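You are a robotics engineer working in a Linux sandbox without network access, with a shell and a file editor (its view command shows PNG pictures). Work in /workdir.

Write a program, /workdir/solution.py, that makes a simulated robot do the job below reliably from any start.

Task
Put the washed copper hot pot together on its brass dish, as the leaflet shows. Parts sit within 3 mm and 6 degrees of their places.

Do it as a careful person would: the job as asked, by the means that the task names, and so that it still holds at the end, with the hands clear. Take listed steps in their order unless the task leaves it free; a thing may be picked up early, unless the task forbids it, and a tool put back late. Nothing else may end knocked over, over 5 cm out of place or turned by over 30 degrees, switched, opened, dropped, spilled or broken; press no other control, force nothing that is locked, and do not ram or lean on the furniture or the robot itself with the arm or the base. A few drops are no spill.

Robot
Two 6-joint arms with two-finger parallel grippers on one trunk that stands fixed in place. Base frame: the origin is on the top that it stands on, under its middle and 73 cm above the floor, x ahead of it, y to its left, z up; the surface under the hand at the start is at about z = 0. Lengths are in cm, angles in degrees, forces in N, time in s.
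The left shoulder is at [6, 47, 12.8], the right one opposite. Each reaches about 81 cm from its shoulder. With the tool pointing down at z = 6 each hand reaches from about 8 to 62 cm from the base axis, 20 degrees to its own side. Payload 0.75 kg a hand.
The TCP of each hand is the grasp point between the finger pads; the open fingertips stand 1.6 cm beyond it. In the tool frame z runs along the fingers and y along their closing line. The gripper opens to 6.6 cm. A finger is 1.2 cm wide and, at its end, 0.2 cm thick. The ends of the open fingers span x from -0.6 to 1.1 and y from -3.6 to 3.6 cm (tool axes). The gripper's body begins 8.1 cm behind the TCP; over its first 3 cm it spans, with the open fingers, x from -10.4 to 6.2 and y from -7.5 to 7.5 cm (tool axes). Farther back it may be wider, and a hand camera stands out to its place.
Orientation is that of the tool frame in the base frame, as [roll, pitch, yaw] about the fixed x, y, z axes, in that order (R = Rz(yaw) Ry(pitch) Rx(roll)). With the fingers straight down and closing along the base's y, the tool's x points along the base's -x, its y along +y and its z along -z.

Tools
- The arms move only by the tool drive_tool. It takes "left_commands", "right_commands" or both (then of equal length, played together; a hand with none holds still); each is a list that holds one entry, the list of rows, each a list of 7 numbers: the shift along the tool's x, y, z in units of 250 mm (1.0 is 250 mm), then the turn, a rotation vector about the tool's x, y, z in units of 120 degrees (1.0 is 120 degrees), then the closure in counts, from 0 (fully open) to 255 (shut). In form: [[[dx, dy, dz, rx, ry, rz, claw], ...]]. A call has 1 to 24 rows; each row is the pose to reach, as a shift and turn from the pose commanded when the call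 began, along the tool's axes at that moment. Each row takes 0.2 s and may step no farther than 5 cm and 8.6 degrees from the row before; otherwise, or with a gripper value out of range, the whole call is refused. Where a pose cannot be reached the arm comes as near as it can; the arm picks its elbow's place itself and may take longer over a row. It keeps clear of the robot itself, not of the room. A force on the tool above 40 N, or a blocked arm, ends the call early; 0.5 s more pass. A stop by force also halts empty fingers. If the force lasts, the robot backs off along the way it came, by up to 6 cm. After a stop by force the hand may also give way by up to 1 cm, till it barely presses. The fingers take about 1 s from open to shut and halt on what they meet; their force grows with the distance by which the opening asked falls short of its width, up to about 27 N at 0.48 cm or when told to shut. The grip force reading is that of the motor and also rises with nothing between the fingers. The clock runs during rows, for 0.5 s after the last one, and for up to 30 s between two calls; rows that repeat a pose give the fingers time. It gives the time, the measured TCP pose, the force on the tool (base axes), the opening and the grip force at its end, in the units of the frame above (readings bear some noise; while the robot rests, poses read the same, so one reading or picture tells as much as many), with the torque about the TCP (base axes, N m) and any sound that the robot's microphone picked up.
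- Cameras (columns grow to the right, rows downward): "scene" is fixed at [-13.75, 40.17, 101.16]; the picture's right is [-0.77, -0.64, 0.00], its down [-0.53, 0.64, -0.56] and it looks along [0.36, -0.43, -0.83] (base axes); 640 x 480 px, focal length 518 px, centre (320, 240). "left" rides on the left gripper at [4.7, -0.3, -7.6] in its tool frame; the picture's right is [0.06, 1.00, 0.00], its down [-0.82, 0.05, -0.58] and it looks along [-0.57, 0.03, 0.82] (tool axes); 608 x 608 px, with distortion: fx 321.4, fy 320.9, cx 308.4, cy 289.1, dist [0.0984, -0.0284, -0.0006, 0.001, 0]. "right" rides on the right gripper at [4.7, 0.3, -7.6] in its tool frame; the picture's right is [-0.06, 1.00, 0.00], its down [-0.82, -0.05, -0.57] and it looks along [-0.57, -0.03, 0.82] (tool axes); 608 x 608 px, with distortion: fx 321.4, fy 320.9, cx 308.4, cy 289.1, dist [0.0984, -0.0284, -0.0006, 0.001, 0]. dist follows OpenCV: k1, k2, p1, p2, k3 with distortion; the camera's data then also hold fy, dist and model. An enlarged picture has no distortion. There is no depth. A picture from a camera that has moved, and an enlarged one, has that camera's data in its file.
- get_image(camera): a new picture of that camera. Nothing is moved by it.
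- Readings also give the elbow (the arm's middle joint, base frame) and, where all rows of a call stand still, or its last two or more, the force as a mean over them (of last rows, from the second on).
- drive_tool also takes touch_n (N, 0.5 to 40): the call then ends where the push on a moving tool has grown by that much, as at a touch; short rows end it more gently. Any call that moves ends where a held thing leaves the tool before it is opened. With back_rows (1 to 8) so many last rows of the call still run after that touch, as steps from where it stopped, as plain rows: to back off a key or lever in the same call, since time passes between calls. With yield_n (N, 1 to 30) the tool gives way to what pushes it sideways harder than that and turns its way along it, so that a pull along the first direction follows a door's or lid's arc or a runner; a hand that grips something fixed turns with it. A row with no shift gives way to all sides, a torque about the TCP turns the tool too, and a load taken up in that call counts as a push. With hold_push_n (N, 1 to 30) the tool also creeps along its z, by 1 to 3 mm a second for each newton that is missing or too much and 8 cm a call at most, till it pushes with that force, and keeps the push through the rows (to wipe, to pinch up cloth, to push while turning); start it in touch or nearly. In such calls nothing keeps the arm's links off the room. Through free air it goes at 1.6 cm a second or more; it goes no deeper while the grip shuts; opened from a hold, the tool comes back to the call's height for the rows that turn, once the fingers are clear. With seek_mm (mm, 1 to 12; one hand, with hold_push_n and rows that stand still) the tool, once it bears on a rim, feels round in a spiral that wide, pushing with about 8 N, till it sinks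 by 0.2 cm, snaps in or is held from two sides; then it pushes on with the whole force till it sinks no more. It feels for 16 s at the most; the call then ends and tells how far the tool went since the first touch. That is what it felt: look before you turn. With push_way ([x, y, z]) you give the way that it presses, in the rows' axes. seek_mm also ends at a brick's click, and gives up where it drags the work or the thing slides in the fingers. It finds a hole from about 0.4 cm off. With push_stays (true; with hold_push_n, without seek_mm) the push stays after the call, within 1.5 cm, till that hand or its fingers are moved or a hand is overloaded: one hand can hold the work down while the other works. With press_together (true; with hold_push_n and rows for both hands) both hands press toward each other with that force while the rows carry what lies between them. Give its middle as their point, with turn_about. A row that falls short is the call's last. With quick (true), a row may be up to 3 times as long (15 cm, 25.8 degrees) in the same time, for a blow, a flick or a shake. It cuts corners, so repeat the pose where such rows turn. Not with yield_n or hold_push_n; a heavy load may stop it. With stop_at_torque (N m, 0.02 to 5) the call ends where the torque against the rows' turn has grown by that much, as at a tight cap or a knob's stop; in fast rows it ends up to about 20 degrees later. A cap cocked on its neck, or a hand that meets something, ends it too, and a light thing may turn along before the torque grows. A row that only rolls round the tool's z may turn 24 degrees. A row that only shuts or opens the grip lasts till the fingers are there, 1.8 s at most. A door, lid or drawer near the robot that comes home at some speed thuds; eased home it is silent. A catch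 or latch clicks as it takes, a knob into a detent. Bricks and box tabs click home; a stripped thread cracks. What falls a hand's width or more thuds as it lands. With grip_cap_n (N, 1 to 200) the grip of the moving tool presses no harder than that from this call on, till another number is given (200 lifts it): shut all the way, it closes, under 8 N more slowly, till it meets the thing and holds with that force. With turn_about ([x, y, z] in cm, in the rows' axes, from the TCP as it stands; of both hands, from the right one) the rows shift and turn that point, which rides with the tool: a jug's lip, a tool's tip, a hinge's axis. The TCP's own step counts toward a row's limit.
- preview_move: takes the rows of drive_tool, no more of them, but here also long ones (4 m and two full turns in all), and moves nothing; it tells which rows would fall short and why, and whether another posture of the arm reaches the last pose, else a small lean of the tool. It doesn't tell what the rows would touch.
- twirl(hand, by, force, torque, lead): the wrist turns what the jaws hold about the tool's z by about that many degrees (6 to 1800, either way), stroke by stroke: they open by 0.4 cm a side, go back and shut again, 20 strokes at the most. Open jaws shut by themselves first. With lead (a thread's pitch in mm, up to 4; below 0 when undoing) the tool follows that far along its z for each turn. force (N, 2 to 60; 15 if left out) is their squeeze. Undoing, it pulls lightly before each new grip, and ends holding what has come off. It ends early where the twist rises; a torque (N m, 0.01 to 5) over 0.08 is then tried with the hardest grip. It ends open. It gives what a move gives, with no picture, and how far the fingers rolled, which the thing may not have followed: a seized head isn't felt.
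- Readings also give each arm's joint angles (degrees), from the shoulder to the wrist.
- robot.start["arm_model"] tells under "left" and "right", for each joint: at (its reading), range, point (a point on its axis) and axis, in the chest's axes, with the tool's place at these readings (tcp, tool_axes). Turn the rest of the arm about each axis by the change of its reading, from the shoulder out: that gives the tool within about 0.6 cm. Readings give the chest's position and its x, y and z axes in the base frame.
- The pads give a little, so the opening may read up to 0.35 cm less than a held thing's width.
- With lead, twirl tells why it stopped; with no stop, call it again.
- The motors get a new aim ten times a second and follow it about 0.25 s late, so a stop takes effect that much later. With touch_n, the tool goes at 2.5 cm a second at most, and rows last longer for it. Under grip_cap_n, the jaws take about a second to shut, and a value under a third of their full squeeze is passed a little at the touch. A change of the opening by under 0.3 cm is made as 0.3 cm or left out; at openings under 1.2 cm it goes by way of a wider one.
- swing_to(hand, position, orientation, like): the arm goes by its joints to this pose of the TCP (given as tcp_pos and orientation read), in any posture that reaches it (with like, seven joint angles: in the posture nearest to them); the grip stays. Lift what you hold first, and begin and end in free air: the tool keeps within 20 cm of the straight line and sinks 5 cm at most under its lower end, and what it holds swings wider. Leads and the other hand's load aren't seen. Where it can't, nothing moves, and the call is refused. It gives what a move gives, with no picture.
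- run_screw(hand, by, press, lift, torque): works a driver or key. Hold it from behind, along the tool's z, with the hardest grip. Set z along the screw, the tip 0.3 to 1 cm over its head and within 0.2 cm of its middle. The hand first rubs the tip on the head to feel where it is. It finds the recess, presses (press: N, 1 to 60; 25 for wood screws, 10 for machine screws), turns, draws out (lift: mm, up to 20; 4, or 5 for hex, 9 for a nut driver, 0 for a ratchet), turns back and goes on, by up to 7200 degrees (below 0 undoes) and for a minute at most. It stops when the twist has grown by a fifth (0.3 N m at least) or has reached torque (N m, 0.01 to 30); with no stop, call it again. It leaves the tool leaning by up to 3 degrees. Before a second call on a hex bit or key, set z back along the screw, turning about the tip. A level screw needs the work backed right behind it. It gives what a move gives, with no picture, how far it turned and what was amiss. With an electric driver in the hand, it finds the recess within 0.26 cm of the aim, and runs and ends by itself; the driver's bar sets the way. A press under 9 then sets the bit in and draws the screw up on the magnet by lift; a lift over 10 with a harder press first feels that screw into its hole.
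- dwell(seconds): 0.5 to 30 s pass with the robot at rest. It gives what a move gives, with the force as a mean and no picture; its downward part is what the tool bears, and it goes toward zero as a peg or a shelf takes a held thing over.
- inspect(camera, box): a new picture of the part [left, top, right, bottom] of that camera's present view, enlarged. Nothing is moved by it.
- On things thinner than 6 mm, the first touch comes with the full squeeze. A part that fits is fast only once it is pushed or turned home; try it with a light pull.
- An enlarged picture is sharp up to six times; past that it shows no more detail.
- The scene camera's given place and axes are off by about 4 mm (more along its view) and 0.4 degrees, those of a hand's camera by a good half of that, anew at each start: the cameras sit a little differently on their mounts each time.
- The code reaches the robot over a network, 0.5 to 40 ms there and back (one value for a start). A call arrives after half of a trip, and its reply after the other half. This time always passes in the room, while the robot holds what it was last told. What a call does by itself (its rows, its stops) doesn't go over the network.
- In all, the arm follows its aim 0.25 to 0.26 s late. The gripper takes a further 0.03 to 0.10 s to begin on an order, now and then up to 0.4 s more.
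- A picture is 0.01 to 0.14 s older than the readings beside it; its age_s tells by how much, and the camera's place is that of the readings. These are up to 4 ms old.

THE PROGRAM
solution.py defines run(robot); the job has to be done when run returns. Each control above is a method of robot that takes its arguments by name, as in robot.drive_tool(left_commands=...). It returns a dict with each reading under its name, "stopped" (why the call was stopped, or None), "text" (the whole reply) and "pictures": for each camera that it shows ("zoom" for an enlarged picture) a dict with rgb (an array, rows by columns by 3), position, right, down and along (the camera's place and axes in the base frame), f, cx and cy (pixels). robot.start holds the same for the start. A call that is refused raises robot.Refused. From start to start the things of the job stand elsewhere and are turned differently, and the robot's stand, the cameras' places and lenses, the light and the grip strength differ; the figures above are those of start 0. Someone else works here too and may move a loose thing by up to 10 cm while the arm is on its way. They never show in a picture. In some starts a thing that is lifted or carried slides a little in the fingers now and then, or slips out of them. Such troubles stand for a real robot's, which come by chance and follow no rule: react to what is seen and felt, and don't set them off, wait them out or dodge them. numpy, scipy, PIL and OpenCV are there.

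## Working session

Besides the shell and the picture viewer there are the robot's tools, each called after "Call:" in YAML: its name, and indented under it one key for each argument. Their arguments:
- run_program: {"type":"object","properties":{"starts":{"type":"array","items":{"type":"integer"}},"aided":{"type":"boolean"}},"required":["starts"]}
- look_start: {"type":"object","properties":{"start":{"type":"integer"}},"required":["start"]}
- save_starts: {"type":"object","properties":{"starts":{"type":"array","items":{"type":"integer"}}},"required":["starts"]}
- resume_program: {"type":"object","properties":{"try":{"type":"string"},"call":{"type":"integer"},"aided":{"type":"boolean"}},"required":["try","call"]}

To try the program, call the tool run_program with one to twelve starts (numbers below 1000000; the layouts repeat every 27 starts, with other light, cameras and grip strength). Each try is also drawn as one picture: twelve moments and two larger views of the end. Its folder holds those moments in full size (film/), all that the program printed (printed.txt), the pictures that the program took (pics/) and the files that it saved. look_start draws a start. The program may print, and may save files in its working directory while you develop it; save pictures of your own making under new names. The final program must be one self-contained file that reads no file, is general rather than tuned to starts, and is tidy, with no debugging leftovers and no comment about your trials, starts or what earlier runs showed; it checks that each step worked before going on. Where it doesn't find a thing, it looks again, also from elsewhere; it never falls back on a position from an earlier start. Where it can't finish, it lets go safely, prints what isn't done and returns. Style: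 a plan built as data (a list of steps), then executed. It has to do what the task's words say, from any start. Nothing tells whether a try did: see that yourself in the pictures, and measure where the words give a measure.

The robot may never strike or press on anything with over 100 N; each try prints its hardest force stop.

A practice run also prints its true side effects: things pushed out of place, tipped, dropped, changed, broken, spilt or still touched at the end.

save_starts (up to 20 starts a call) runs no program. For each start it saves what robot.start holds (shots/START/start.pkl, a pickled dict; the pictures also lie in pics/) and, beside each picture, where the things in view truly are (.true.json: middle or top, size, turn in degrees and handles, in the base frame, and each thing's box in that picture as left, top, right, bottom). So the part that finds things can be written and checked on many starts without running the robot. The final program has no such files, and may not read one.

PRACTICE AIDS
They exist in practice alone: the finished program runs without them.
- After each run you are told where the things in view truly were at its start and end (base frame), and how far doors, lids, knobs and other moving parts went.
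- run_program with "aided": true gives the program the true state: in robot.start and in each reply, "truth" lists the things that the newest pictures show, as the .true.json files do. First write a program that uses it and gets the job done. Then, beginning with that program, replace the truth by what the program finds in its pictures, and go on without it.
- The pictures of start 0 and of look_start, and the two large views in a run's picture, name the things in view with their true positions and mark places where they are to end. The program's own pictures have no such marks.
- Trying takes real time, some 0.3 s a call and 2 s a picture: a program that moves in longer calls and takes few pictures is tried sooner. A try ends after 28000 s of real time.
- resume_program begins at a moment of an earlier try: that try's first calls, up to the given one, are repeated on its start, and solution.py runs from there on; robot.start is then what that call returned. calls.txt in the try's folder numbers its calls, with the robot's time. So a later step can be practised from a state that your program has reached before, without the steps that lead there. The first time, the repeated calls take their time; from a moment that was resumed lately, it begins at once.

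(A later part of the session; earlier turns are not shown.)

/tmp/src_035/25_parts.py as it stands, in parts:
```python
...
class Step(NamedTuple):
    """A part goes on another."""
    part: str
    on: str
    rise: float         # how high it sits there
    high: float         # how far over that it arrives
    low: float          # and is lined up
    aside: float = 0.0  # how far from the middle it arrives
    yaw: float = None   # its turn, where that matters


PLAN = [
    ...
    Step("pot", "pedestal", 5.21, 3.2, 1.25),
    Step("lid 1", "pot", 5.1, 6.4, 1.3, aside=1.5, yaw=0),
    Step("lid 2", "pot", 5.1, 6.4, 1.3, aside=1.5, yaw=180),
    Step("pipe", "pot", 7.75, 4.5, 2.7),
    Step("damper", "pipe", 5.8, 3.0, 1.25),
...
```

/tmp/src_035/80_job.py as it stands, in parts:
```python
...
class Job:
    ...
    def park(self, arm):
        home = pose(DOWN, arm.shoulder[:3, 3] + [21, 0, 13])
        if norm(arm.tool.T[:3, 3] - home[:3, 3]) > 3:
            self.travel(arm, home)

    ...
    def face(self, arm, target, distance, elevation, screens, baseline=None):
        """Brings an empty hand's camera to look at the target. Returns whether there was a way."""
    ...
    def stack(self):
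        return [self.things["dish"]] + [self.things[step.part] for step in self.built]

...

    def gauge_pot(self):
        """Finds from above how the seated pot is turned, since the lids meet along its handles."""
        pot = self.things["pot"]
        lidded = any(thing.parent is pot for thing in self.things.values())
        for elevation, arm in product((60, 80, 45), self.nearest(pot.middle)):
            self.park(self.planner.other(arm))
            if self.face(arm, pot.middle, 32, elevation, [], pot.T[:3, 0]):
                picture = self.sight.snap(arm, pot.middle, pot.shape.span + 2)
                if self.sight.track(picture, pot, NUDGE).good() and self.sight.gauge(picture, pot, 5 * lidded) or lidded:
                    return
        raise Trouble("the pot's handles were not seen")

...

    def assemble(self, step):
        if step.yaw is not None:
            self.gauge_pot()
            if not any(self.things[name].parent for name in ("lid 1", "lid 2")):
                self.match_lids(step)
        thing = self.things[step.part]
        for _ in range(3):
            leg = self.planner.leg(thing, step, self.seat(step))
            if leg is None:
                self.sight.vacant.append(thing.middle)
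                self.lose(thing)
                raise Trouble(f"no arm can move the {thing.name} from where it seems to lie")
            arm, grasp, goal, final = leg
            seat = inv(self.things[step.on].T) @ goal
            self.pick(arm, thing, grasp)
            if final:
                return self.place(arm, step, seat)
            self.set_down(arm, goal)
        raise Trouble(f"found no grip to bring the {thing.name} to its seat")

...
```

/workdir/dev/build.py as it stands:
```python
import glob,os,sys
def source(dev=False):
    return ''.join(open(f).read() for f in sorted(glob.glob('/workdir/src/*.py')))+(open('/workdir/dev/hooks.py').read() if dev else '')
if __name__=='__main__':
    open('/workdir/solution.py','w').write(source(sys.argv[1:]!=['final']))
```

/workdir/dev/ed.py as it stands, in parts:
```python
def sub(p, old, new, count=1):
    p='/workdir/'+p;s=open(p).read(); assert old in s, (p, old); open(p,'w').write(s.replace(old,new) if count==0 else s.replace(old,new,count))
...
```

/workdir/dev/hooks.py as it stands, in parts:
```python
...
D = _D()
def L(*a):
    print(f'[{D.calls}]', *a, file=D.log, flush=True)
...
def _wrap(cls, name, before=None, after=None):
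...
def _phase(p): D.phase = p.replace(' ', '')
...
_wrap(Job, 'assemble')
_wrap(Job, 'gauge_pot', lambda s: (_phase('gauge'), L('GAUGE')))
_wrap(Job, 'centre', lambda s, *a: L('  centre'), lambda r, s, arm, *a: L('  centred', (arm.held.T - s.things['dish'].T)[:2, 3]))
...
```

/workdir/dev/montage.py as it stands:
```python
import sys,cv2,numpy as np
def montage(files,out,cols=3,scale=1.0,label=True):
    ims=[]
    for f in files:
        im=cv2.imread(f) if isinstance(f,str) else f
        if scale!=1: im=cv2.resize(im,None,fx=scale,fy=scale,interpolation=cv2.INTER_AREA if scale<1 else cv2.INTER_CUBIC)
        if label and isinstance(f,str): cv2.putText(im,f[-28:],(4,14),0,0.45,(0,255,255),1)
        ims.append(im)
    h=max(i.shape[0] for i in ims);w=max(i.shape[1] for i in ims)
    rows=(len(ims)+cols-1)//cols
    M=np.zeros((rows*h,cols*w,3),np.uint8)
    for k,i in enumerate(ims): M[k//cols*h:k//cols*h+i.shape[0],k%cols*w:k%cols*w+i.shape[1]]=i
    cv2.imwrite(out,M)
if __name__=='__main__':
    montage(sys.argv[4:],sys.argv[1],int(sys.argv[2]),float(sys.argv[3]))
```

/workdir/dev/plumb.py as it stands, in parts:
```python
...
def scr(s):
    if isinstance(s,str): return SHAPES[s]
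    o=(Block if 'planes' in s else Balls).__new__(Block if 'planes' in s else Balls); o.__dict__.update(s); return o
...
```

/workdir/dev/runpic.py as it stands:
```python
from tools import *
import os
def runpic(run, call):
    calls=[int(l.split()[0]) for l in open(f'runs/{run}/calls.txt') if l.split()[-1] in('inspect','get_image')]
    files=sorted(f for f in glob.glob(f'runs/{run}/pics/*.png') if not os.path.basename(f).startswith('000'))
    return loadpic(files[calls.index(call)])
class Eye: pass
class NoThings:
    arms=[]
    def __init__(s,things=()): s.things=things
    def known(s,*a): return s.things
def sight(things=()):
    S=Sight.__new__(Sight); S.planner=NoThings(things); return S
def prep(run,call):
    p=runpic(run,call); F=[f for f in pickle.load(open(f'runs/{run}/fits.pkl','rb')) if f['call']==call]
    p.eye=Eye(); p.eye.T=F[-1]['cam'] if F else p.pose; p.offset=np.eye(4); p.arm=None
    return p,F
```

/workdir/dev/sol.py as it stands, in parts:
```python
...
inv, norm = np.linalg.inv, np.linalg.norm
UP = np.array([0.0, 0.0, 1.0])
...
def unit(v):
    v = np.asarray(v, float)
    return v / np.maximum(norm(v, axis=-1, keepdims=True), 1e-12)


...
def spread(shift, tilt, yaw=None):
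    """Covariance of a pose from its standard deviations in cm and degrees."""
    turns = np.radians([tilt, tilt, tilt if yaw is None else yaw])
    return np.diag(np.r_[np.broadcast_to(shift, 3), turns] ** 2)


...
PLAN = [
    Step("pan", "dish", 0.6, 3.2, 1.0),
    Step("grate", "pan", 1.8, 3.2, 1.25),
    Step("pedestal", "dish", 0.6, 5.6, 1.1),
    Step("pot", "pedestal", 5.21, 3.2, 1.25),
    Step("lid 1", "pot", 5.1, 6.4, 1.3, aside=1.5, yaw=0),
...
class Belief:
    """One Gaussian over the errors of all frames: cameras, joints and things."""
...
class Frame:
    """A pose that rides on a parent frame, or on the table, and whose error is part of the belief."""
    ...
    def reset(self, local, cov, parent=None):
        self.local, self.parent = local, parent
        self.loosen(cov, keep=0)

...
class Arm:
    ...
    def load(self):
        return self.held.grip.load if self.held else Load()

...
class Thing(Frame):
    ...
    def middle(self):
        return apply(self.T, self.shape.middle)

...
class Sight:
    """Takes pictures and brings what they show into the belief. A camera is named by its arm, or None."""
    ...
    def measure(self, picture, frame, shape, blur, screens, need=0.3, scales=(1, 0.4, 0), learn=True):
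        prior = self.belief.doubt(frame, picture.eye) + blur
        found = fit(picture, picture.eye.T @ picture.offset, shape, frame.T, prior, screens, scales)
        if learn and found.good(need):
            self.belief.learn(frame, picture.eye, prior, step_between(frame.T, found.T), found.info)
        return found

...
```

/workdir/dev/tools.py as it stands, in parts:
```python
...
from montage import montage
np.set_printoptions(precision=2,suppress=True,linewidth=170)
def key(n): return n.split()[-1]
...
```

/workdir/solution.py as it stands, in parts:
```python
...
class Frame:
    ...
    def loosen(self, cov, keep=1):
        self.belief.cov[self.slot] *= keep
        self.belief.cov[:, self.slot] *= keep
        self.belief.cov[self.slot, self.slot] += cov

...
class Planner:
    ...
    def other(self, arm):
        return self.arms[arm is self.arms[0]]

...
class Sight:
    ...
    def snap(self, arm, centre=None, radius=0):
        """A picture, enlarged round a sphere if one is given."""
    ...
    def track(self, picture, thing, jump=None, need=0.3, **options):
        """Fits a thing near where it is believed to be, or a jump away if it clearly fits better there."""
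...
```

```bash
cd /workdir; export OMP_NUM_THREADS=1; cat > dev/plumb5.py <<'EOF'
from runpic import *
from plumb import scr
ON={s.part:s.on for s in PLAN}
def sim(r,rec,pics,lat,loose):
    B=rec['belief'];bel=Belief();th={}
    for n,T in B.items():
        t=th[n]=Thing(bel,n)
        if n=='dish': t.reset(T,spread((.1,.1,.04),.1,1))
        else: t.reset(inv(B[ON[n]])@T,spread(.04,.25,.5)+spread((loose,loose,0),0),th[ON[n]])
    s=Sight.__new__(Sight);s.belief=bel
    for v,p in zip(rec['views'],pics):
        p.eye=Frame(bel,v['cam'],spread(.3,.5));p.offset=np.eye(4);S=[(scr(a),T) for a,T in v['screens']]
        for t in sorted(th.values(),key=lambda t:-t.core):
            ray=t.middle-p.eye.T[:3,3]
            blur=spread(0.012+0.3*norm(ray)/p.focal[0],.35);blur[:3,:3]+=np.outer(ray,ray)*(0.02/t.shape.radius)**2
            side=unit(np.cross(ray,UP));blur[:3,:3]+=lat**2*(np.eye(3)-np.outer(side,side))
            s.measure(p,t,t.shape,blur,S+[(o.shape,o.T) for o in th.values() if o is not t])
    return {n:t.middle[:2]-th['dish'].middle[:2] for n,t in th.items()}
res={}
for d in sorted(glob.glob('runs/036_*')):
    r=d[5:]
    for rec in pickle.load(open(d+'/plumb.pkl','rb')):
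        if rec['part'] not in('pot','lid 2'): continue
        tr={key(t['name']):np.array(t['centre'][:2]) for t in rec['truth']}
        pics=[runpic(r,v['call']) for v in rec['views']]
        for lat,loose in ((0,.1),(.1,.1),(.2,.1),(.1,.07)):
            e=sim(r,rec,pics,lat,loose)
            for n in('pedestal','pot'): res.setdefault((n,rec['part'],lat,loose),[]).append(e[n]-(tr[n]-tr['dish']))
for k,v in sorted(res.items()):
    v=np.array(v);print(k,len(v),'mean',v.mean(0).round(3),'rms',np.sqrt((v**2).mean(0)).round(3),'max',norm(v,axis=1).max().round(3))
EOF
sed -i 's/precision=2/precision=3/' dev/tools.py; timeout 550 python3 dev/plumb5.py
```

```text
('pedestal', 'lid 2', 0, 0.1) 12 mean [ 0.003 -0.027] rms [0.053 0.04 ] max 0.115
('pedestal', 'lid 2', 0.1, 0.07) 12 mean [-0.007 -0.028] rms [0.052 0.046] max 0.123
('pedestal', 'lid 2', 0.1, 0.1) 12 mean [-0.009 -0.028] rms [0.052 0.043] max 0.114
('pedestal', 'lid 2', 0.2, 0.1) 12 mean [-0.011 -0.031] rms [0.055 0.045] max 0.117
('pedestal', 'pot', 0, 0.1) 12 mean [ 0.003 -0.019] rms [0.043 0.034] max 0.073
('pedestal', 'pot', 0.1, 0.07) 12 mean [-0.007 -0.021] rms [0.047 0.041] max 0.104
('pedestal', 'pot', 0.1, 0.1) 12 mean [-0.009 -0.021] rms [0.048 0.037] max 0.1
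('pedestal', 'pot', 0.2, 0.1) 12 mean [-0.012 -0.022] rms [0.049 0.04 ] max 0.112
('pot', 'lid 2', 0, 0.1) 12 mean [ 0.031 -0.031] rms [0.057 0.052] max 0.131
('pot', 'lid 2', 0.1, 0.07) 12 mean [ 0.016 -0.034] rms [0.047 0.054] max 0.124
('pot', 'lid 2', 0.1, 0.1) 12 mean [ 0.017 -0.031] rms [0.048 0.05 ] max 0.124
('pot', 'lid 2', 0.2, 0.1) 12 mean [ 0.011 -0.032] rms [0.046 0.05 ] max 0.125
('pot', 'pot', 0, 0.1) 12 mean [ 0.034 -0.016] rms [0.051 0.05 ] max 0.127
('pot', 'pot', 0.1, 0.07) 12 mean [ 0.018 -0.017] rms [0.045 0.051] max 0.124
('pot', 'pot', 0.1, 0.1) 12 mean [ 0.017 -0.016] rms [0.044 0.05 ] max 0.115
('pot', 'pot', 0.2, 0.1) 12 mean [ 0.011 -0.017] rms [0.042 0.05 ] max 0.119
```

```bash
cd /workdir; export OMP_NUM_THREADS=1; cat > /tmp/e.py <<'EOF'
import sys; sys.path.insert(0,'/workdir/dev')
from ed import *
sub('src/80_job.py','''    def gauge_pot(self):''','''    def plumb(self):
        """Measures from two sides how far the stacked parts stand off the dish's axis."""
        dish, *parts = self.stack()
        target = dish.middle + 5 * UP
        for thing in parts:
            thing.loosen(spread((0.1, 0.1, 0), 0))
        for arm, baseline in zip(self.arms, np.array([(2, 2, 0), (2, -2, 0)])):
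            self.park(self.planner.other(arm))
            if self.face(arm, target, 30, 20, [], baseline):
                picture = self.sight.snap(arm, target, 15)
                for thing in sorted(self.stack(), key=lambda each: -each.core):
                    self.sight.track(picture, thing)

    def gauge_pot(self):''')
sub('src/80_job.py','''    def assemble(self, step):
''','''    def assemble(self, step):
        if step.plumb:
            self.plumb()
''')
sub('src/25_parts.py','''    yaw: float = None   # its turn, where that matters
''','''    yaw: float = None   # its turn, where that matters
    plumb: bool = False     # whether the stack is measured anew before it
''')
sub('src/25_parts.py','aside=1.5, yaw=0)','aside=1.5, yaw=0, plumb=True)')
sub('src/25_parts.py','7.75, 4.5, 2.7)','7.75, 4.5, 2.7, plumb=True)')
sub('dev/hooks.py','''_wrap(Job, 'gauge_pot',''','''_wrap(Job, 'plumb', lambda s: (_phase('plumb'), L('PLUMB', [(t.name, (t.middle - s.things['dish'].middle)[:2]) for t in s.stack() if t.kind in ('pedestal', 'pot')])), lambda r, s: L('PLUMBED', [(t.name, (t.middle - s.things['dish'].middle)[:2]) for t in s.stack() if t.kind in ('pedestal', 'pot')]))
_wrap(Job, 'gauge_pot',''')
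EOF
python3 /tmp/e.py; cat > dev/exp_plumb.py <<'EOF'

# ================================================================ EXPERIMENT
_asm = Job.assemble
D.plumb = []
def _assemble(job, step):
    _asm(job, step)
    if step.part == 'pan' or step.part == 'grate': return
    rec = dict(part=step.part, call=D.calls, belief={t.name: t.T.copy() for t in job.stack()}, views=[])
    job.sight.snap(None, job.things['dish'].middle + 8 * UP, 20)
    rec['truth'] = D.truth
    D.plumb.append(rec); _pickle.dump(D.plumb, open('plumb.pkl', 'wb'))
Job.assemble = _assemble
EOF
python3 dev/build.py; cat dev/exp_plumb.py >> solution.py; python3 -c "import solution"; grep -h -A12 "PLACE pipe" runs/036_start428/log.txt | head -5; awk '/PLACE pipe/,/SURVEY/' runs/036_start428/log.txt | cut -c1-170
```

```text
[349] PLACE pipe right
[349]   route right 51 to [44.74  3.31 24.5 ] zmax 28.9 q [54. 37. 53. -6. 40.  5.]
[352]   route left 23 to [42.84 12.08 23.43] zmax 26.0 q [-29.  18.  81. -48.  53.  70.]
[354]   grip 6.6 -> 6.58
[355]    fit l pot OK  0.47/90/0.2 step [-0.09  0.17  0.01] [0.2 0.2 0. ] chi 0.9 sd 0.21
[349] PLACE pipe right
[349]   route right 51 to [44.74  3.31 24.5 ] zmax 28.9 q [54. 37. 53. -6. 40.  5.]
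[352]   route left 23 to [42.84 12.08 23.43] zmax 26.0 q [-29.  18.  81. -48.  53.  70.]
[354]   grip 6.6 -> 6.58
[355]    fit l pot OK  0.47/90/0.2 step [-0.09  0.17  0.01] [0.2 0.2 0. ] chi 0.9 sd 0.21
[355]    fit l lid 1 OK  0.54/93/0.5 step [ 0.01 -0.07 -0.01] [ 0.1 -0.1 -0.5] chi 1.1 sd 0.08
[355]    fit l lid 2 OK  0.58/107/0.5 step [-0.02 -0.01 -0.01] [ 0.1 -0.1  0.7] chi 1.0 sd 0.08
[355]    fit l pipe OK  0.56/332/0.9 step [-0.16 -0.07 -0.07] [ 0.3  0.1 -0. ] chi 0.7 sd 0.30 0.56 0.56
[356]    fit r lid 1 BAD 0.84/14/0.1 step [-0.01 -0.05 -0.05] [-0.1  0.  -0. ] chi 0.5 sd 0.16
[356]    fit r pipe OK  0.54/328/0.8 step [-0.05 -0.18 -0.14] [-0.4  0.3 -0. ] chi 1.6 sd 0.16
[356]   watch None rel [0.17 0.06 4.65] tilt 0.3 yaw 135.0 sd [0.06 0.12 0.05] misfit [0.18 4.67] []
[359]   settle 3 calls, off [ 0.15 -0.06  0.18] 0.3 sag [ 0.03 -0.68 -0.67 -0.15  0.2   0.08]
[365]   settle 5 calls, off [ 0.04 -0.01  0.03] 0.1 sag [ 0.12 -0.56 -0.07 -0.27 -0.28  0.19]
[366]    fit l pot OK  0.36/45/0.1 step [0.02 0.04 0.01] [-0.1  0.1  0. ] chi 0.7 sd 0.07
[366]    fit l lid 1 OK  0.51/89/0.5 step [ 0.01 -0.02 -0.01] [ 0.1 -0.  -0.3] chi 0.7 sd 0.07
[366]    fit l lid 2 OK  0.59/100/0.4 step [-0.   -0.01 -0.01] [ 0.1 -0.1  0.3] chi 0.6 sd 0.07
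[366]    fit l pipe OK  0.57/432/0.8 step [-0.03  0.13  0.13] [0.4 0.  0. ] chi 1.0 sd 0.19 0.57 0.57
[367]    fit r lid 1 OK  0.64/31/0.1 step [0.09 0.09 0.08] [ 0.3 -0.2 -0.3] chi 1.5 sd 0.12
[367]    fit r pipe OK  0.56/380/0.8 step [-0.05 -0.    0.03] [-0.5  0.3 -0. ] chi 1.1 sd 0.09
[367]   watch None rel [-0.02 -0.01  2.83] tilt 0.3 yaw 135.2 sd [0.05 0.08 0.04] misfit [0.02 2.84] []
[369]   glide off [-0.11 -0.08  0.5 ] lag-sag [-0.03  0.58 -0.16 -0.09 -0.03 -0.02]
[370]   glide off [-0.15 -0.04  0.7 ] lag-sag [-0.1   0.71 -0.1   0.09 -0.03 -0.22]
[371]    fit l lid 1 OK  0.49/89/0.5 step [ 0.   -0.02 -0.01] [ 0.   0.  -0.1] chi 0.4 sd 0.07
[371]    fit l lid 2 OK  0.57/100/0.4 step [-0.  0.  0.] [ 0.1 -0.   0.3] chi 0.6 sd 0.07
[371]    fit l pipe OK  0.58/435/0.8 step [0.02 0.04 0.03] [ 0.5 -0.3  0. ] chi 0.5 sd 0.18 0.58 0.58
[372]    fit r lid 1 OK  0.54/53/0.2 step [ 0.04  0.03 -0.  ] [ 0.1  0.  -0.2] chi 0.6 sd 0.10
[372]    fit r lid 2 BAD 0.72/24/0.2 step [ 0.01 -0.   -0.  ] [ 0.  -0.1  0. ] chi 0.2 sd 0.08
[372]    fit r pipe OK  0.57/380/0.8 step [-0.03 -0.02 -0.01] [-0.6  0.3 -0. ] chi 1.3 sd 0.09
[372]   watch None rel [-0.04 -0.09  0.01] tilt 0.7 yaw 135.1 sd [0.04 0.07 0.04] misfit [0.1  0.04] []
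[372]   centre
[373]   glide off [-0.12 -0.04  0.42] lag-sag [-0.08  0.4   0.09  0.01 -0.36 -0.04]
[374]    fit l pot BAD 0.33/14/0.0 step [ 0.01  0.02 -0.  ] [-0.1  0.   0. ] chi 0.4 sd 0.07
[374]    fit l lid 1 OK  0.51/89/0.5 step [ 0.   -0.02 -0.01] [ 0.   0.  -0.1] chi 0.3 sd 0.07
[374]    fit l lid 2 OK  0.59/101/0.4 step [-0.01  0.01  0.  ] [ 0.  -0.   0.2] chi 0.4 sd 0.06
[374]    fit l pipe OK  0.56/433/0.8 step [-0.02  0.04  0.  ] [ 0.2 -0.1  0. ] chi 0.3 sd 0.15 0.56 0.56
[375]    fit r lid 1 OK  0.56/55/0.2 step [0.02 0.03 0.  ] [ 0.1 -0.  -0.1] chi 0.5 sd 0.08
[375]    fit r lid 2 BAD 0.70/24/0.2 step [-0.02  0.01  0.01] [0.1 0.1 0.1] chi 0.5 sd 0.07
[375]    fit r pipe OK  0.57/381/0.8 step [-0.05  0.    0.03] [-0.4  0.3 -0. ] chi 1.0 sd 0.08
[375]   watch None rel [0.04 0.02 0.32] tilt 0.1 yaw 135.0 sd [0.04 0.07 0.04] misfit [0.04 0.32] []
[375]   centred [-0.08 -0.01]
[375]   release
[376]   grip 6.6 -> 6.58
[377]   grip 6.6 -> 6.58
[378]    fit l pot BAD 0.26/13/0.0 step [ 0.01  0.02 -0.  ] [-0.1  0.   0. ] chi 0.4 sd 0.07
[378]    fit l lid 1 OK  0.49/89/0.5 step [ 0.01 -0.01 -0.02] [-0.   0.  -0.1] chi 0.4 sd 0.07
[378]    fit l lid 2 OK  0.59/99/0.4 step [-0.  0. -0.] [ 0.  -0.   0.1] chi 0.3 sd 0.06
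[378]    fit l pipe OK  0.55/513/1.0 step [ 0.    0.09 -0.32] [0.2 0.2 0. ] chi 1.8 sd 0.20 0.55 0.55
[379]    fit r lid 1 BAD 0.81/20/0.1 step [0.01 0.01 0.01] [ 0. -0.  0.] chi 0.1 sd 0.13
[379]    fit r pipe OK  0.68/316/0.6 step [ 0.02 -0.04 -0.06] [ 0.1 -0.2  0. ] chi 0.6 sd 0.15
[379]   watch None rel [-0.03  0.05  0.01] tilt 0.4 yaw 135.0 sd [0.05 0.09 0.05] misfit [0.06 0.02] []
[380] SURVEY
```

Call:
run_program:
  starts: [424,427,428,419,431,445,446,447,448,449,450,451]
  aided: true

```text
start 424: the program ran to its end; ended at 813 s after 413 calls; force stops 0; side effects: none; picture: runs/037_start424/film.png
truly, at the start (base frame, cm): brass dish middle [29.1, 12.4, 1.7], turned 2.0 degrees; ash pan middle [22.8, -4.8, 2.1], turned -99.0 degrees; charcoal grate middle [20.6, -18.7, 1.6], turned -30.0 degrees; copper pedestal middle [47.5, 15.7, 3.8], turned 78.0 degrees; copper pot middle [40.7, -35.4, 5.8], turned -88.0 degrees; half lid middle [46.3, 30.6, 2.3], turned -38.0 degrees; half lid middle [18.3, 33.0, 2.3], turned -24.0 degrees; chimney pipe middle [27.0, -30.0, 4.1], turned -69.0 degrees; damper middle [25.8, -43.4, 2.4], turned 56.0 degrees; white prep board middle [35.5, -1.3, 0.4], turned -90.0 degrees; hot pot leaflet middle [66.9, -2.6, 13.3], turned -89.0 degrees
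truly, at the end (base frame, cm): brass dish middle [29.1, 12.4, 1.7], turned 2.0 degrees; copper pedestal middle [29.1, 12.3, 4.4], turned 54.0 degrees; copper pot middle [29.1, 12.3, 11.6], turned 10.0 degrees; half lid middle [29.9, 8.0, 13.3], turned -170.0 degrees; half lid middle [28.3, 16.7, 13.3], turned 10.0 degrees; chimney pipe middle [29.1, 12.4, 17.7], turned -135.0 degrees; damper middle [29.1, 12.4, 21.8], turned 21.0 degrees
The hot pot stands assembled on its dish.
calls 413 pics 148 wall 664 cpu 50 clock 813.4

start 427: the program ran to its end; ended at 748 s after 381 calls; force stops 0; side effects: none; picture: runs/037_start427/film.png
truly, at the start (base frame, cm): brass dish middle [39.2, -5.0, 1.7], turned 11.0 degrees; ash pan middle [21.9, -11.5, 2.1], turned -107.0 degrees; charcoal grate middle [19.4, 9.3, 1.6], turned 97.0 degrees; copper pedestal middle [34.2, 11.9, 3.8], turned 112.0 degrees; copper pot middle [41.6, -24.9, 5.8], turned 1.0 degrees; half lid middle [47.2, 31.3, 2.3], turned -21.0 degrees; half lid middle [17.7, 32.2, 2.3], turned -135.0 degrees; chimney pipe middle [21.3, -44.4, 4.1], turned 84.0 degrees; damper middle [13.3, -29.3, 1.6], turned -112.0 degrees; white prep board middle [35.5, -1.9, 0.4], turned -89.0 degrees; hot pot leaflet middle [65.8, -2.1, 13.3], turned -89.0 degrees
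truly, at the end (base frame, cm): brass dish middle [39.2, -5.0, 1.7], turned 11.0 degrees; ash pan middle [39.3, -5.0, 2.7], turned -122.0 degrees; charcoal grate middle [39.3, -5.0, 4.1], turned 69.0 degrees; copper pedestal middle [39.1, -4.9, 4.4], turned 56.0 degrees; copper pot middle [39.1, -4.9, 11.6], turned -41.0 degrees; half lid middle [42.0, -1.6, 13.3], turned -41.0 degrees; half lid middle [36.3, -8.2, 13.3], turned 140.0 degrees; chimney pipe middle [39.1, -5.0, 17.7], turned -90.0 degrees; damper middle [39.1, -5.1, 21.8], turned -30.0 degrees
The hot pot stands assembled on its dish.
calls 381 pics 150 wall 637 cpu 45 clock 747.8

start 428: the program ran to its end; ended at 817 s after 405 calls; force stops 0; side effects: none; picture: runs/037_start428/film.png
truly, at the start (base frame, cm): brass dish middle [44.8, 3.6, 1.7], turned -88.0 degrees; ash pan middle [19.2, 29.9, 2.1], turned -62.0 degrees; charcoal grate middle [24.9, 13.4, 1.6], turned 145.0 degrees; copper pedestal middle [30.2, 0.8, 3.8], turned -170.0 degrees; copper pot middle [41.0, -23.5, 5.8], turned 95.0 degrees; half lid middle [48.7, 47.2, 2.3], turned -53.0 degrees; half lid middle [26.1, 45.5, 2.3], turned -1.0 degrees; chimney pipe middle [12.8, -24.3, 3.3], turned 100.0 degrees; damper middle [19.4, -34.6, 2.4], turned -134.0 degrees; white prep board middle [36.0, 6.2, 0.4], turned -90.0 degrees; hot pot leaflet middle [66.3, 9.3, 13.3], turned -90.0 degrees
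truly, at the end (base frame, cm): brass dish middle [44.8, 3.6, 1.7], turned -88.0 degrees; ash pan middle [44.8, 3.6, 2.7], turned -164.0 degrees; copper pedestal middle [44.9, 3.5, 4.4], turned -152.0 degrees; copper pot middle [44.8, 3.5, 11.6], turned 108.0 degrees; half lid middle [49.0, 4.9, 13.3], turned -72.0 degrees; half lid middle [40.6, 2.2, 13.3], turned 108.0 degrees; chimney pipe middle [44.8, 3.5, 17.7], turned 179.0 degrees; damper middle [44.7, 3.5, 21.8], turned -22.0 degrees
The hot pot stands assembled on its dish.
calls 405 pics 141 wall 663 cpu 44 clock 816.9

start 419: the program ran to its end; ended at 799 s after 397 calls; force stops 0; side effects: none; picture: runs/037_start419/film.png
truly, at the start (base frame, cm): brass dish middle [44.6, -3.3, 1.7], turned 170.0 degrees; ash pan middle [25.5, -1.7, 2.1], turned 64.0 degrees; charcoal grate middle [28.2, -21.3, 1.6], turned -157.0 degrees; copper pedestal middle [47.3, 18.7, 3.8], turned 176.0 degrees; copper pot middle [41.7, -37.9, 5.8], turned 174.0 degrees; half lid middle [44.5, 36.8, 2.3], turned 50.0 degrees; half lid middle [23.8, 35.4, 2.3], turned -81.0 degrees; chimney pipe middle [18.8, -31.3, 4.1], turned 123.0 degrees; damper middle [16.8, -15.9, 2.1], turned -127.0 degrees; white prep board middle [35.5, -1.0, 0.4], turned -90.0 degrees; hot pot leaflet middle [66.9, -0.8, 13.3], turned -91.0 degrees
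truly, at the end (base frame, cm): brass dish middle [44.6, -3.3, 1.7], turned 170.0 degrees; copper pedestal middle [44.7, -3.2, 4.4], turned -169.0 degrees; copper pot middle [44.7, -3.2, 11.6], turned 135.0 degrees; half lid middle [41.6, -6.3, 13.3], turned 135.0 degrees; half lid middle [47.7, -0.1, 13.3], turned -45.0 degrees; chimney pipe middle [44.7, -3.3, 17.7], turned 16.0 degrees; damper middle [44.6, -3.4, 21.8], turned 98.0 degrees
The hot pot stands assembled on its dish.
calls 397 pics 143 wall 661 cpu 49 clock 798.7

start 431: the program ran to its end; ended at 859 s after 434 calls; force stops 0; side effects: none; picture: runs/037_start431/film.png
truly, at the start (base frame, cm): brass dish middle [37.7, -9.7, 1.7], turned 56.0 degrees; ash pan middle [8.1, -12.8, 1.3], turned 115.0 degrees; charcoal grate middle [17.1, -10.2, 1.4], turned -54.0 degrees; copper pedestal middle [35.6, 8.3, 3.8], turned -1.0 degrees; copper pot middle [40.0, -36.5, 5.8], turned -90.0 degrees; half lid middle [50.9, 22.4, 2.3], turned -65.0 degrees; half lid middle [27.8, 27.1, 2.3], turned -136.0 degrees; chimney pipe middle [25.5, -37.2, 4.1], turned 5.0 degrees; damper middle [24.4, -27.9, 2.4], turned -134.0 degrees; white prep board middle [35.5, -11.0, 0.4], turned -90.0 degrees; hot pot leaflet middle [66.4, -9.7, 13.3], turned -89.0 degrees
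truly, at the end (base frame, cm): brass dish middle [37.7, -9.7, 1.7], turned 56.0 degrees; ash pan middle [37.8, -9.6, 2.7], turned 77.0 degrees; copper pedestal middle [37.8, -9.6, 4.4], turned -56.0 degrees; copper pot middle [37.8, -9.6, 11.6], turned 1.0 degrees; half lid middle [37.8, -14.0, 13.3], turned -180.0 degrees; half lid middle [37.6, -5.3, 13.3], turned 1.0 degrees; chimney pipe middle [37.8, -9.7, 17.7], turned 16.0 degrees; damper middle [37.8, -9.7, 21.8], turned -39.0 degrees; white prep board middle [35.5, -11.0, 0.4], turned -90.0 degrees
The hot pot stands assembled on its dish.
calls 434 pics 153 wall 710 cpu 50 clock 858.7

start 445: the program ran to its end; ended at 852 s after 429 calls; force stops 0; side effects: none; picture: runs/037_start445/film.png
truly, at the start (base frame, cm): brass dish middle [35.4, -7.7, 1.7], turned -144.0 degrees; ash pan middle [19.0, 13.0, 2.1], turned -5.0 degrees; charcoal grate middle [15.2, 2.4, 0.8], turned 82.0 degrees; copper pedestal middle [36.3, 12.2, 3.8], turned 32.0 degrees; copper pot middle [42.7, -33.0, 5.8], turned 178.0 degrees; half lid middle [51.0, 31.8, 2.3], turned -125.0 degrees; half lid middle [18.4, 32.9, 2.3], turned 47.0 degrees; chimney pipe middle [16.3, -35.3, 3.9], turned -111.0 degrees; damper middle [25.2, -33.4, 2.4], turned -16.0 degrees; white prep board middle [35.3, -4.3, 0.4], turned -91.0 degrees; hot pot leaflet middle [65.9, -0.6, 13.3], turned -90.0 degrees
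truly, at the end (base frame, cm): brass dish middle [35.4, -7.7, 1.7], turned -144.0 degrees; copper pedestal middle [35.5, -7.6, 4.4], turned -43.0 degrees; copper pot middle [35.5, -7.8, 11.6], turned -136.0 degrees; half lid middle [32.5, -4.7, 13.3], turned 44.0 degrees; half lid middle [38.5, -11.0, 13.3], turned -137.0 degrees; chimney pipe middle [35.5, -7.7, 17.7], turned 21.0 degrees; damper middle [35.4, -7.7, 21.8], turned -93.0 degrees
The hot pot stands assembled on its dish.
calls 429 pics 150 wall 699 cpu 49 clock 851.7

start 446: the program ran to its end; ended at 785 s after 391 calls; force stops 0; side effects: none; picture: runs/037_start446/film.png
truly, at the start (base frame, cm): brass dish middle [44.6, -3.3, 1.7], turned 170.0 degrees; ash pan middle [25.5, -1.7, 2.1], turned 64.0 degrees; charcoal grate middle [28.2, -21.3, 1.6], turned -157.0 degrees; copper pedestal middle [47.3, 18.7, 3.8], turned 176.0 degrees; copper pot middle [41.7, -37.9, 5.8], turned 174.0 degrees; half lid middle [44.5, 36.8, 2.3], turned 50.0 degrees; half lid middle [23.8, 35.4, 2.3], turned -81.0 degrees; chimney pipe middle [18.8, -31.3, 4.1], turned 123.0 degrees; damper middle [16.8, -15.9, 2.1], turned -127.0 degrees; white prep board middle [35.5, -1.0, 0.4], turned -90.0 degrees; hot pot leaflet middle [66.9, -0.8, 13.3], turned -91.0 degrees
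truly, at the end (base frame, cm): brass dish middle [44.6, -3.3, 1.7], turned 170.0 degrees; ash pan middle [44.6, -3.3, 2.7], turned 60.0 degrees; charcoal grate middle [44.6, -3.4, 4.1], turned 109.0 degrees; copper pedestal middle [44.6, -3.3, 4.4], turned -152.0 degrees; copper pot middle [44.6, -3.3, 11.6], turned 133.0 degrees; half lid middle [41.4, -6.4, 13.3], turned 134.0 degrees; half lid middle [47.8, -0.3, 13.3], turned -46.0 degrees; chimney pipe middle [44.5, -3.4, 17.7], turned 16.0 degrees; damper middle [44.5, -3.4, 21.8], turned 97.0 degrees
The hot pot stands assembled on its dish.
calls 391 pics 142 wall 652 cpu 47 clock 784.9

start 447: the program ran to its end; ended at 862 s after 430 calls; force stops 0; side effects: none; picture: runs/037_start447/film.png
truly, at the start (base frame, cm): brass dish middle [31.1, -8.9, 1.7], turned 10.0 degrees; ash pan middle [26.4, 10.9, 2.1], turned 137.0 degrees; charcoal grate middle [13.5, -14.6, 0.8], turned 41.0 degrees; copper pedestal middle [43.4, 8.5, 3.8], turned 115.0 degrees; copper pot middle [37.2, -48.6, 5.8], turned 91.0 degrees; half lid middle [38.5, 32.4, 2.3], turned 88.0 degrees; half lid middle [18.3, 27.0, 2.3], turned -32.0 degrees; chimney pipe middle [24.1, -50.2, 4.1], turned -76.0 degrees; damper middle [15.3, -36.1, 2.1], turned 123.0 degrees; white prep board middle [34.2, -10.3, 0.4], turned -90.0 degrees
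truly, at the end (base frame, cm): brass dish middle [31.1, -8.9, 1.7], turned 10.0 degrees; ash pan middle [31.1, -8.9, 2.7], turned 137.0 degrees; charcoal grate middle [31.0, -8.8, 4.1], turned -64.0 degrees; copper pedestal middle [31.0, -8.8, 4.4], turned 98.0 degrees; copper pot middle [30.9, -8.9, 11.6], turned 117.0 degrees; half lid middle [34.9, -6.9, 13.3], turned -63.0 degrees; half lid middle [27.0, -10.9, 13.3], turned 117.0 degrees; chimney pipe middle [31.0, -8.8, 17.7], turned -25.0 degrees; damper middle [31.0, -8.7, 21.8], turned -63.0 degrees
Setback: the fingers did not close on the grate.
Setback: the lid 1 left the fingers.
The hot pot stands assembled on its dish.
calls 430 pics 163 wall 714 cpu 58 clock 862.0

start 448: the program ran to its end; ended at 790 s after 405 calls; force stops 0; side effects: none; picture: runs/037_start448/film.png
truly, at the start (base frame, cm): brass dish middle [39.6, -11.0, 1.7], turned -38.0 degrees; ash pan middle [20.7, 10.9, 2.1], turned 87.0 degrees; charcoal grate middle [22.9, -16.6, 1.6], turned 136.0 degrees; copper pedestal middle [30.3, 8.4, 3.8], turned 90.0 degrees; copper pot middle [41.0, -35.6, 5.8], turned -90.0 degrees; half lid middle [48.7, 22.0, 2.3], turned 145.0 degrees; half lid middle [24.6, 32.1, 2.3], turned -144.0 degrees; chimney pipe middle [27.5, -36.5, 4.1], turned -36.0 degrees; damper middle [23.4, -49.9, 2.4], turned 85.0 degrees; white prep board middle [36.3, -10.1, 0.4], turned -90.0 degrees
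truly, at the end (base frame, cm): brass dish middle [39.6, -11.0, 1.7], turned -38.0 degrees; copper pedestal middle [39.6, -10.9, 4.4], turned 50.0 degrees; copper pot middle [39.6, -10.8, 11.6], turned -149.0 degrees; half lid middle [37.2, -7.0, 13.3], turned 32.0 degrees; half lid middle [41.9, -14.6, 13.3], turned -148.0 degrees; chimney pipe middle [39.6, -10.9, 17.7], turned -20.0 degrees; damper middle [39.6, -10.9, 21.8], turned -95.0 degrees
The hot pot stands assembled on its dish.
calls 405 pics 146 wall 640 cpu 49 clock 790.4

start 449: the program ran to its end; ended at 1028 s after 510 calls; force stops 0; side effects: none; picture: runs/037_start449/film.png
truly, at the start (base frame, cm): brass dish middle [38.4, -2.5, 1.7], turned 121.0 degrees; ash pan middle [15.2, 11.7, 1.3], turned -123.0 degrees; charcoal grate middle [18.1, -14.8, 1.6], turned 175.0 degrees; copper pedestal middle [48.8, 20.5, 3.8], turned -68.0 degrees; copper pot middle [43.1, -28.0, 5.8], turned 96.0 degrees; half lid middle [47.8, 43.7, 2.3], turned 90.0 degrees; half lid middle [26.7, 41.5, 2.3], turned 12.0 degrees; chimney pipe middle [23.4, -35.5, 4.1], turned -56.0 degrees; damper middle [26.3, -43.5, 2.1], turned -179.0 degrees; white prep board middle [35.3, 3.5, 0.4], turned -90.0 degrees; hot pot leaflet middle [67.5, 0.3, 13.3], turned -90.0 degrees
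truly, at the end (base frame, cm): brass dish middle [38.5, -2.4, 1.7], turned 121.0 degrees; ash pan middle [38.5, -2.4, 2.7], turned -152.0 degrees; copper pedestal middle [38.5, -2.4, 4.4], turned -96.0 degrees; copper pot middle [38.5, -2.4, 11.6], turned 120.0 degrees; half lid middle [42.2, -0.3, 13.3], turned -60.0 degrees; half lid middle [34.7, -4.7, 13.3], turned 121.0 degrees; chimney pipe middle [38.5, -2.4, 17.7], turned 61.0 degrees; damper middle [38.4, -2.3, 21.8], turned 3.0 degrees
Setback: not found: damper.
Setback: the pot is not where it was.
The hot pot stands assembled on its dish.
calls 510 pics 191 wall 809 cpu 78 clock 1028.4

start 450: the program ran to its end; ended at 891 s after 460 calls; force stops 0; side effects: none; picture: runs/037_start450/film.png
truly, at the start (base frame, cm): brass dish middle [40.8, -9.9, 1.7], turned -4.0 degrees; ash pan middle [19.0, 3.5, 2.1], turned -77.0 degrees; charcoal grate middle [20.3, -40.4, 1.6], turned -91.0 degrees; copper pedestal middle [35.4, 8.2, 3.8], turned -136.0 degrees; copper pot middle [41.6, -35.0, 5.8], turned -93.0 degrees; half lid middle [39.9, 30.5, 2.3], turned 161.0 degrees; half lid middle [19.2, 22.2, 2.3], turned -64.0 degrees; chimney pipe middle [20.5, -8.9, 4.1], turned 59.0 degrees; damper middle [16.6, -22.0, 2.2], turned 121.0 degrees; white prep board middle [34.6, -10.2, 0.4], turned -89.0 degrees
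truly, at the end (base frame, cm): brass dish middle [40.9, -9.8, 1.7], turned -3.0 degrees; copper pedestal middle [41.0, -9.7, 4.4], turned -179.0 degrees; copper pot middle [40.9, -9.8, 11.6], turned 16.0 degrees; half lid middle [42.1, -14.0, 13.3], turned -164.0 degrees; half lid middle [39.7, -5.6, 13.3], turned 16.0 degrees; chimney pipe middle [41.0, -9.8, 17.7], turned 45.0 degrees; damper middle [41.0, -9.8, 21.8], turned -30.0 degrees
The hot pot stands assembled on its dish.
calls 460 pics 161 wall 744 cpu 49 clock 891.4

start 451: the program ran to its end; ended at 842 s after 421 calls; force stops 0; side effects: none; picture: runs/037_start451/film.png
truly, at the start (base frame, cm): brass dish middle [29.1, 12.4, 1.7], turned 2.0 degrees; ash pan middle [22.8, -4.8, 2.1], turned -99.0 degrees; charcoal grate middle [20.6, -18.7, 1.6], turned -30.0 degrees; copper pedestal middle [47.5, 15.7, 3.8], turned 78.0 degrees; copper pot middle [40.7, -35.3, 5.8], turned -88.0 degrees; half lid middle [46.3, 30.6, 2.3], turned -38.0 degrees; half lid middle [18.3, 33.0, 2.3], turned -24.0 degrees; chimney pipe middle [27.0, -30.0, 4.1], turned -69.0 degrees; damper middle [25.9, -43.4, 2.4], turned 56.0 degrees; white prep board middle [35.5, -1.3, 0.4], turned -90.0 degrees; hot pot leaflet middle [66.9, -2.6, 13.3], turned -89.0 degrees
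truly, at the end (base frame, cm): brass dish middle [29.1, 12.4, 1.7], turned 2.0 degrees; copper pot middle [29.1, 12.3, 11.6], turned 179.0 degrees; half lid middle [28.9, 7.8, 13.3], turned 178.0 degrees; half lid middle [29.1, 16.8, 13.3], turned -1.0 degrees; chimney pipe middle [29.1, 12.4, 17.7], turned -132.0 degrees; damper middle [29.0, 12.4, 21.8], turned -140.0 degrees
Setback: the pot is not where it was.
The hot pot stands assembled on its dish.
calls 421 pics 150 wall 672 cpu 48 clock 842.3
```

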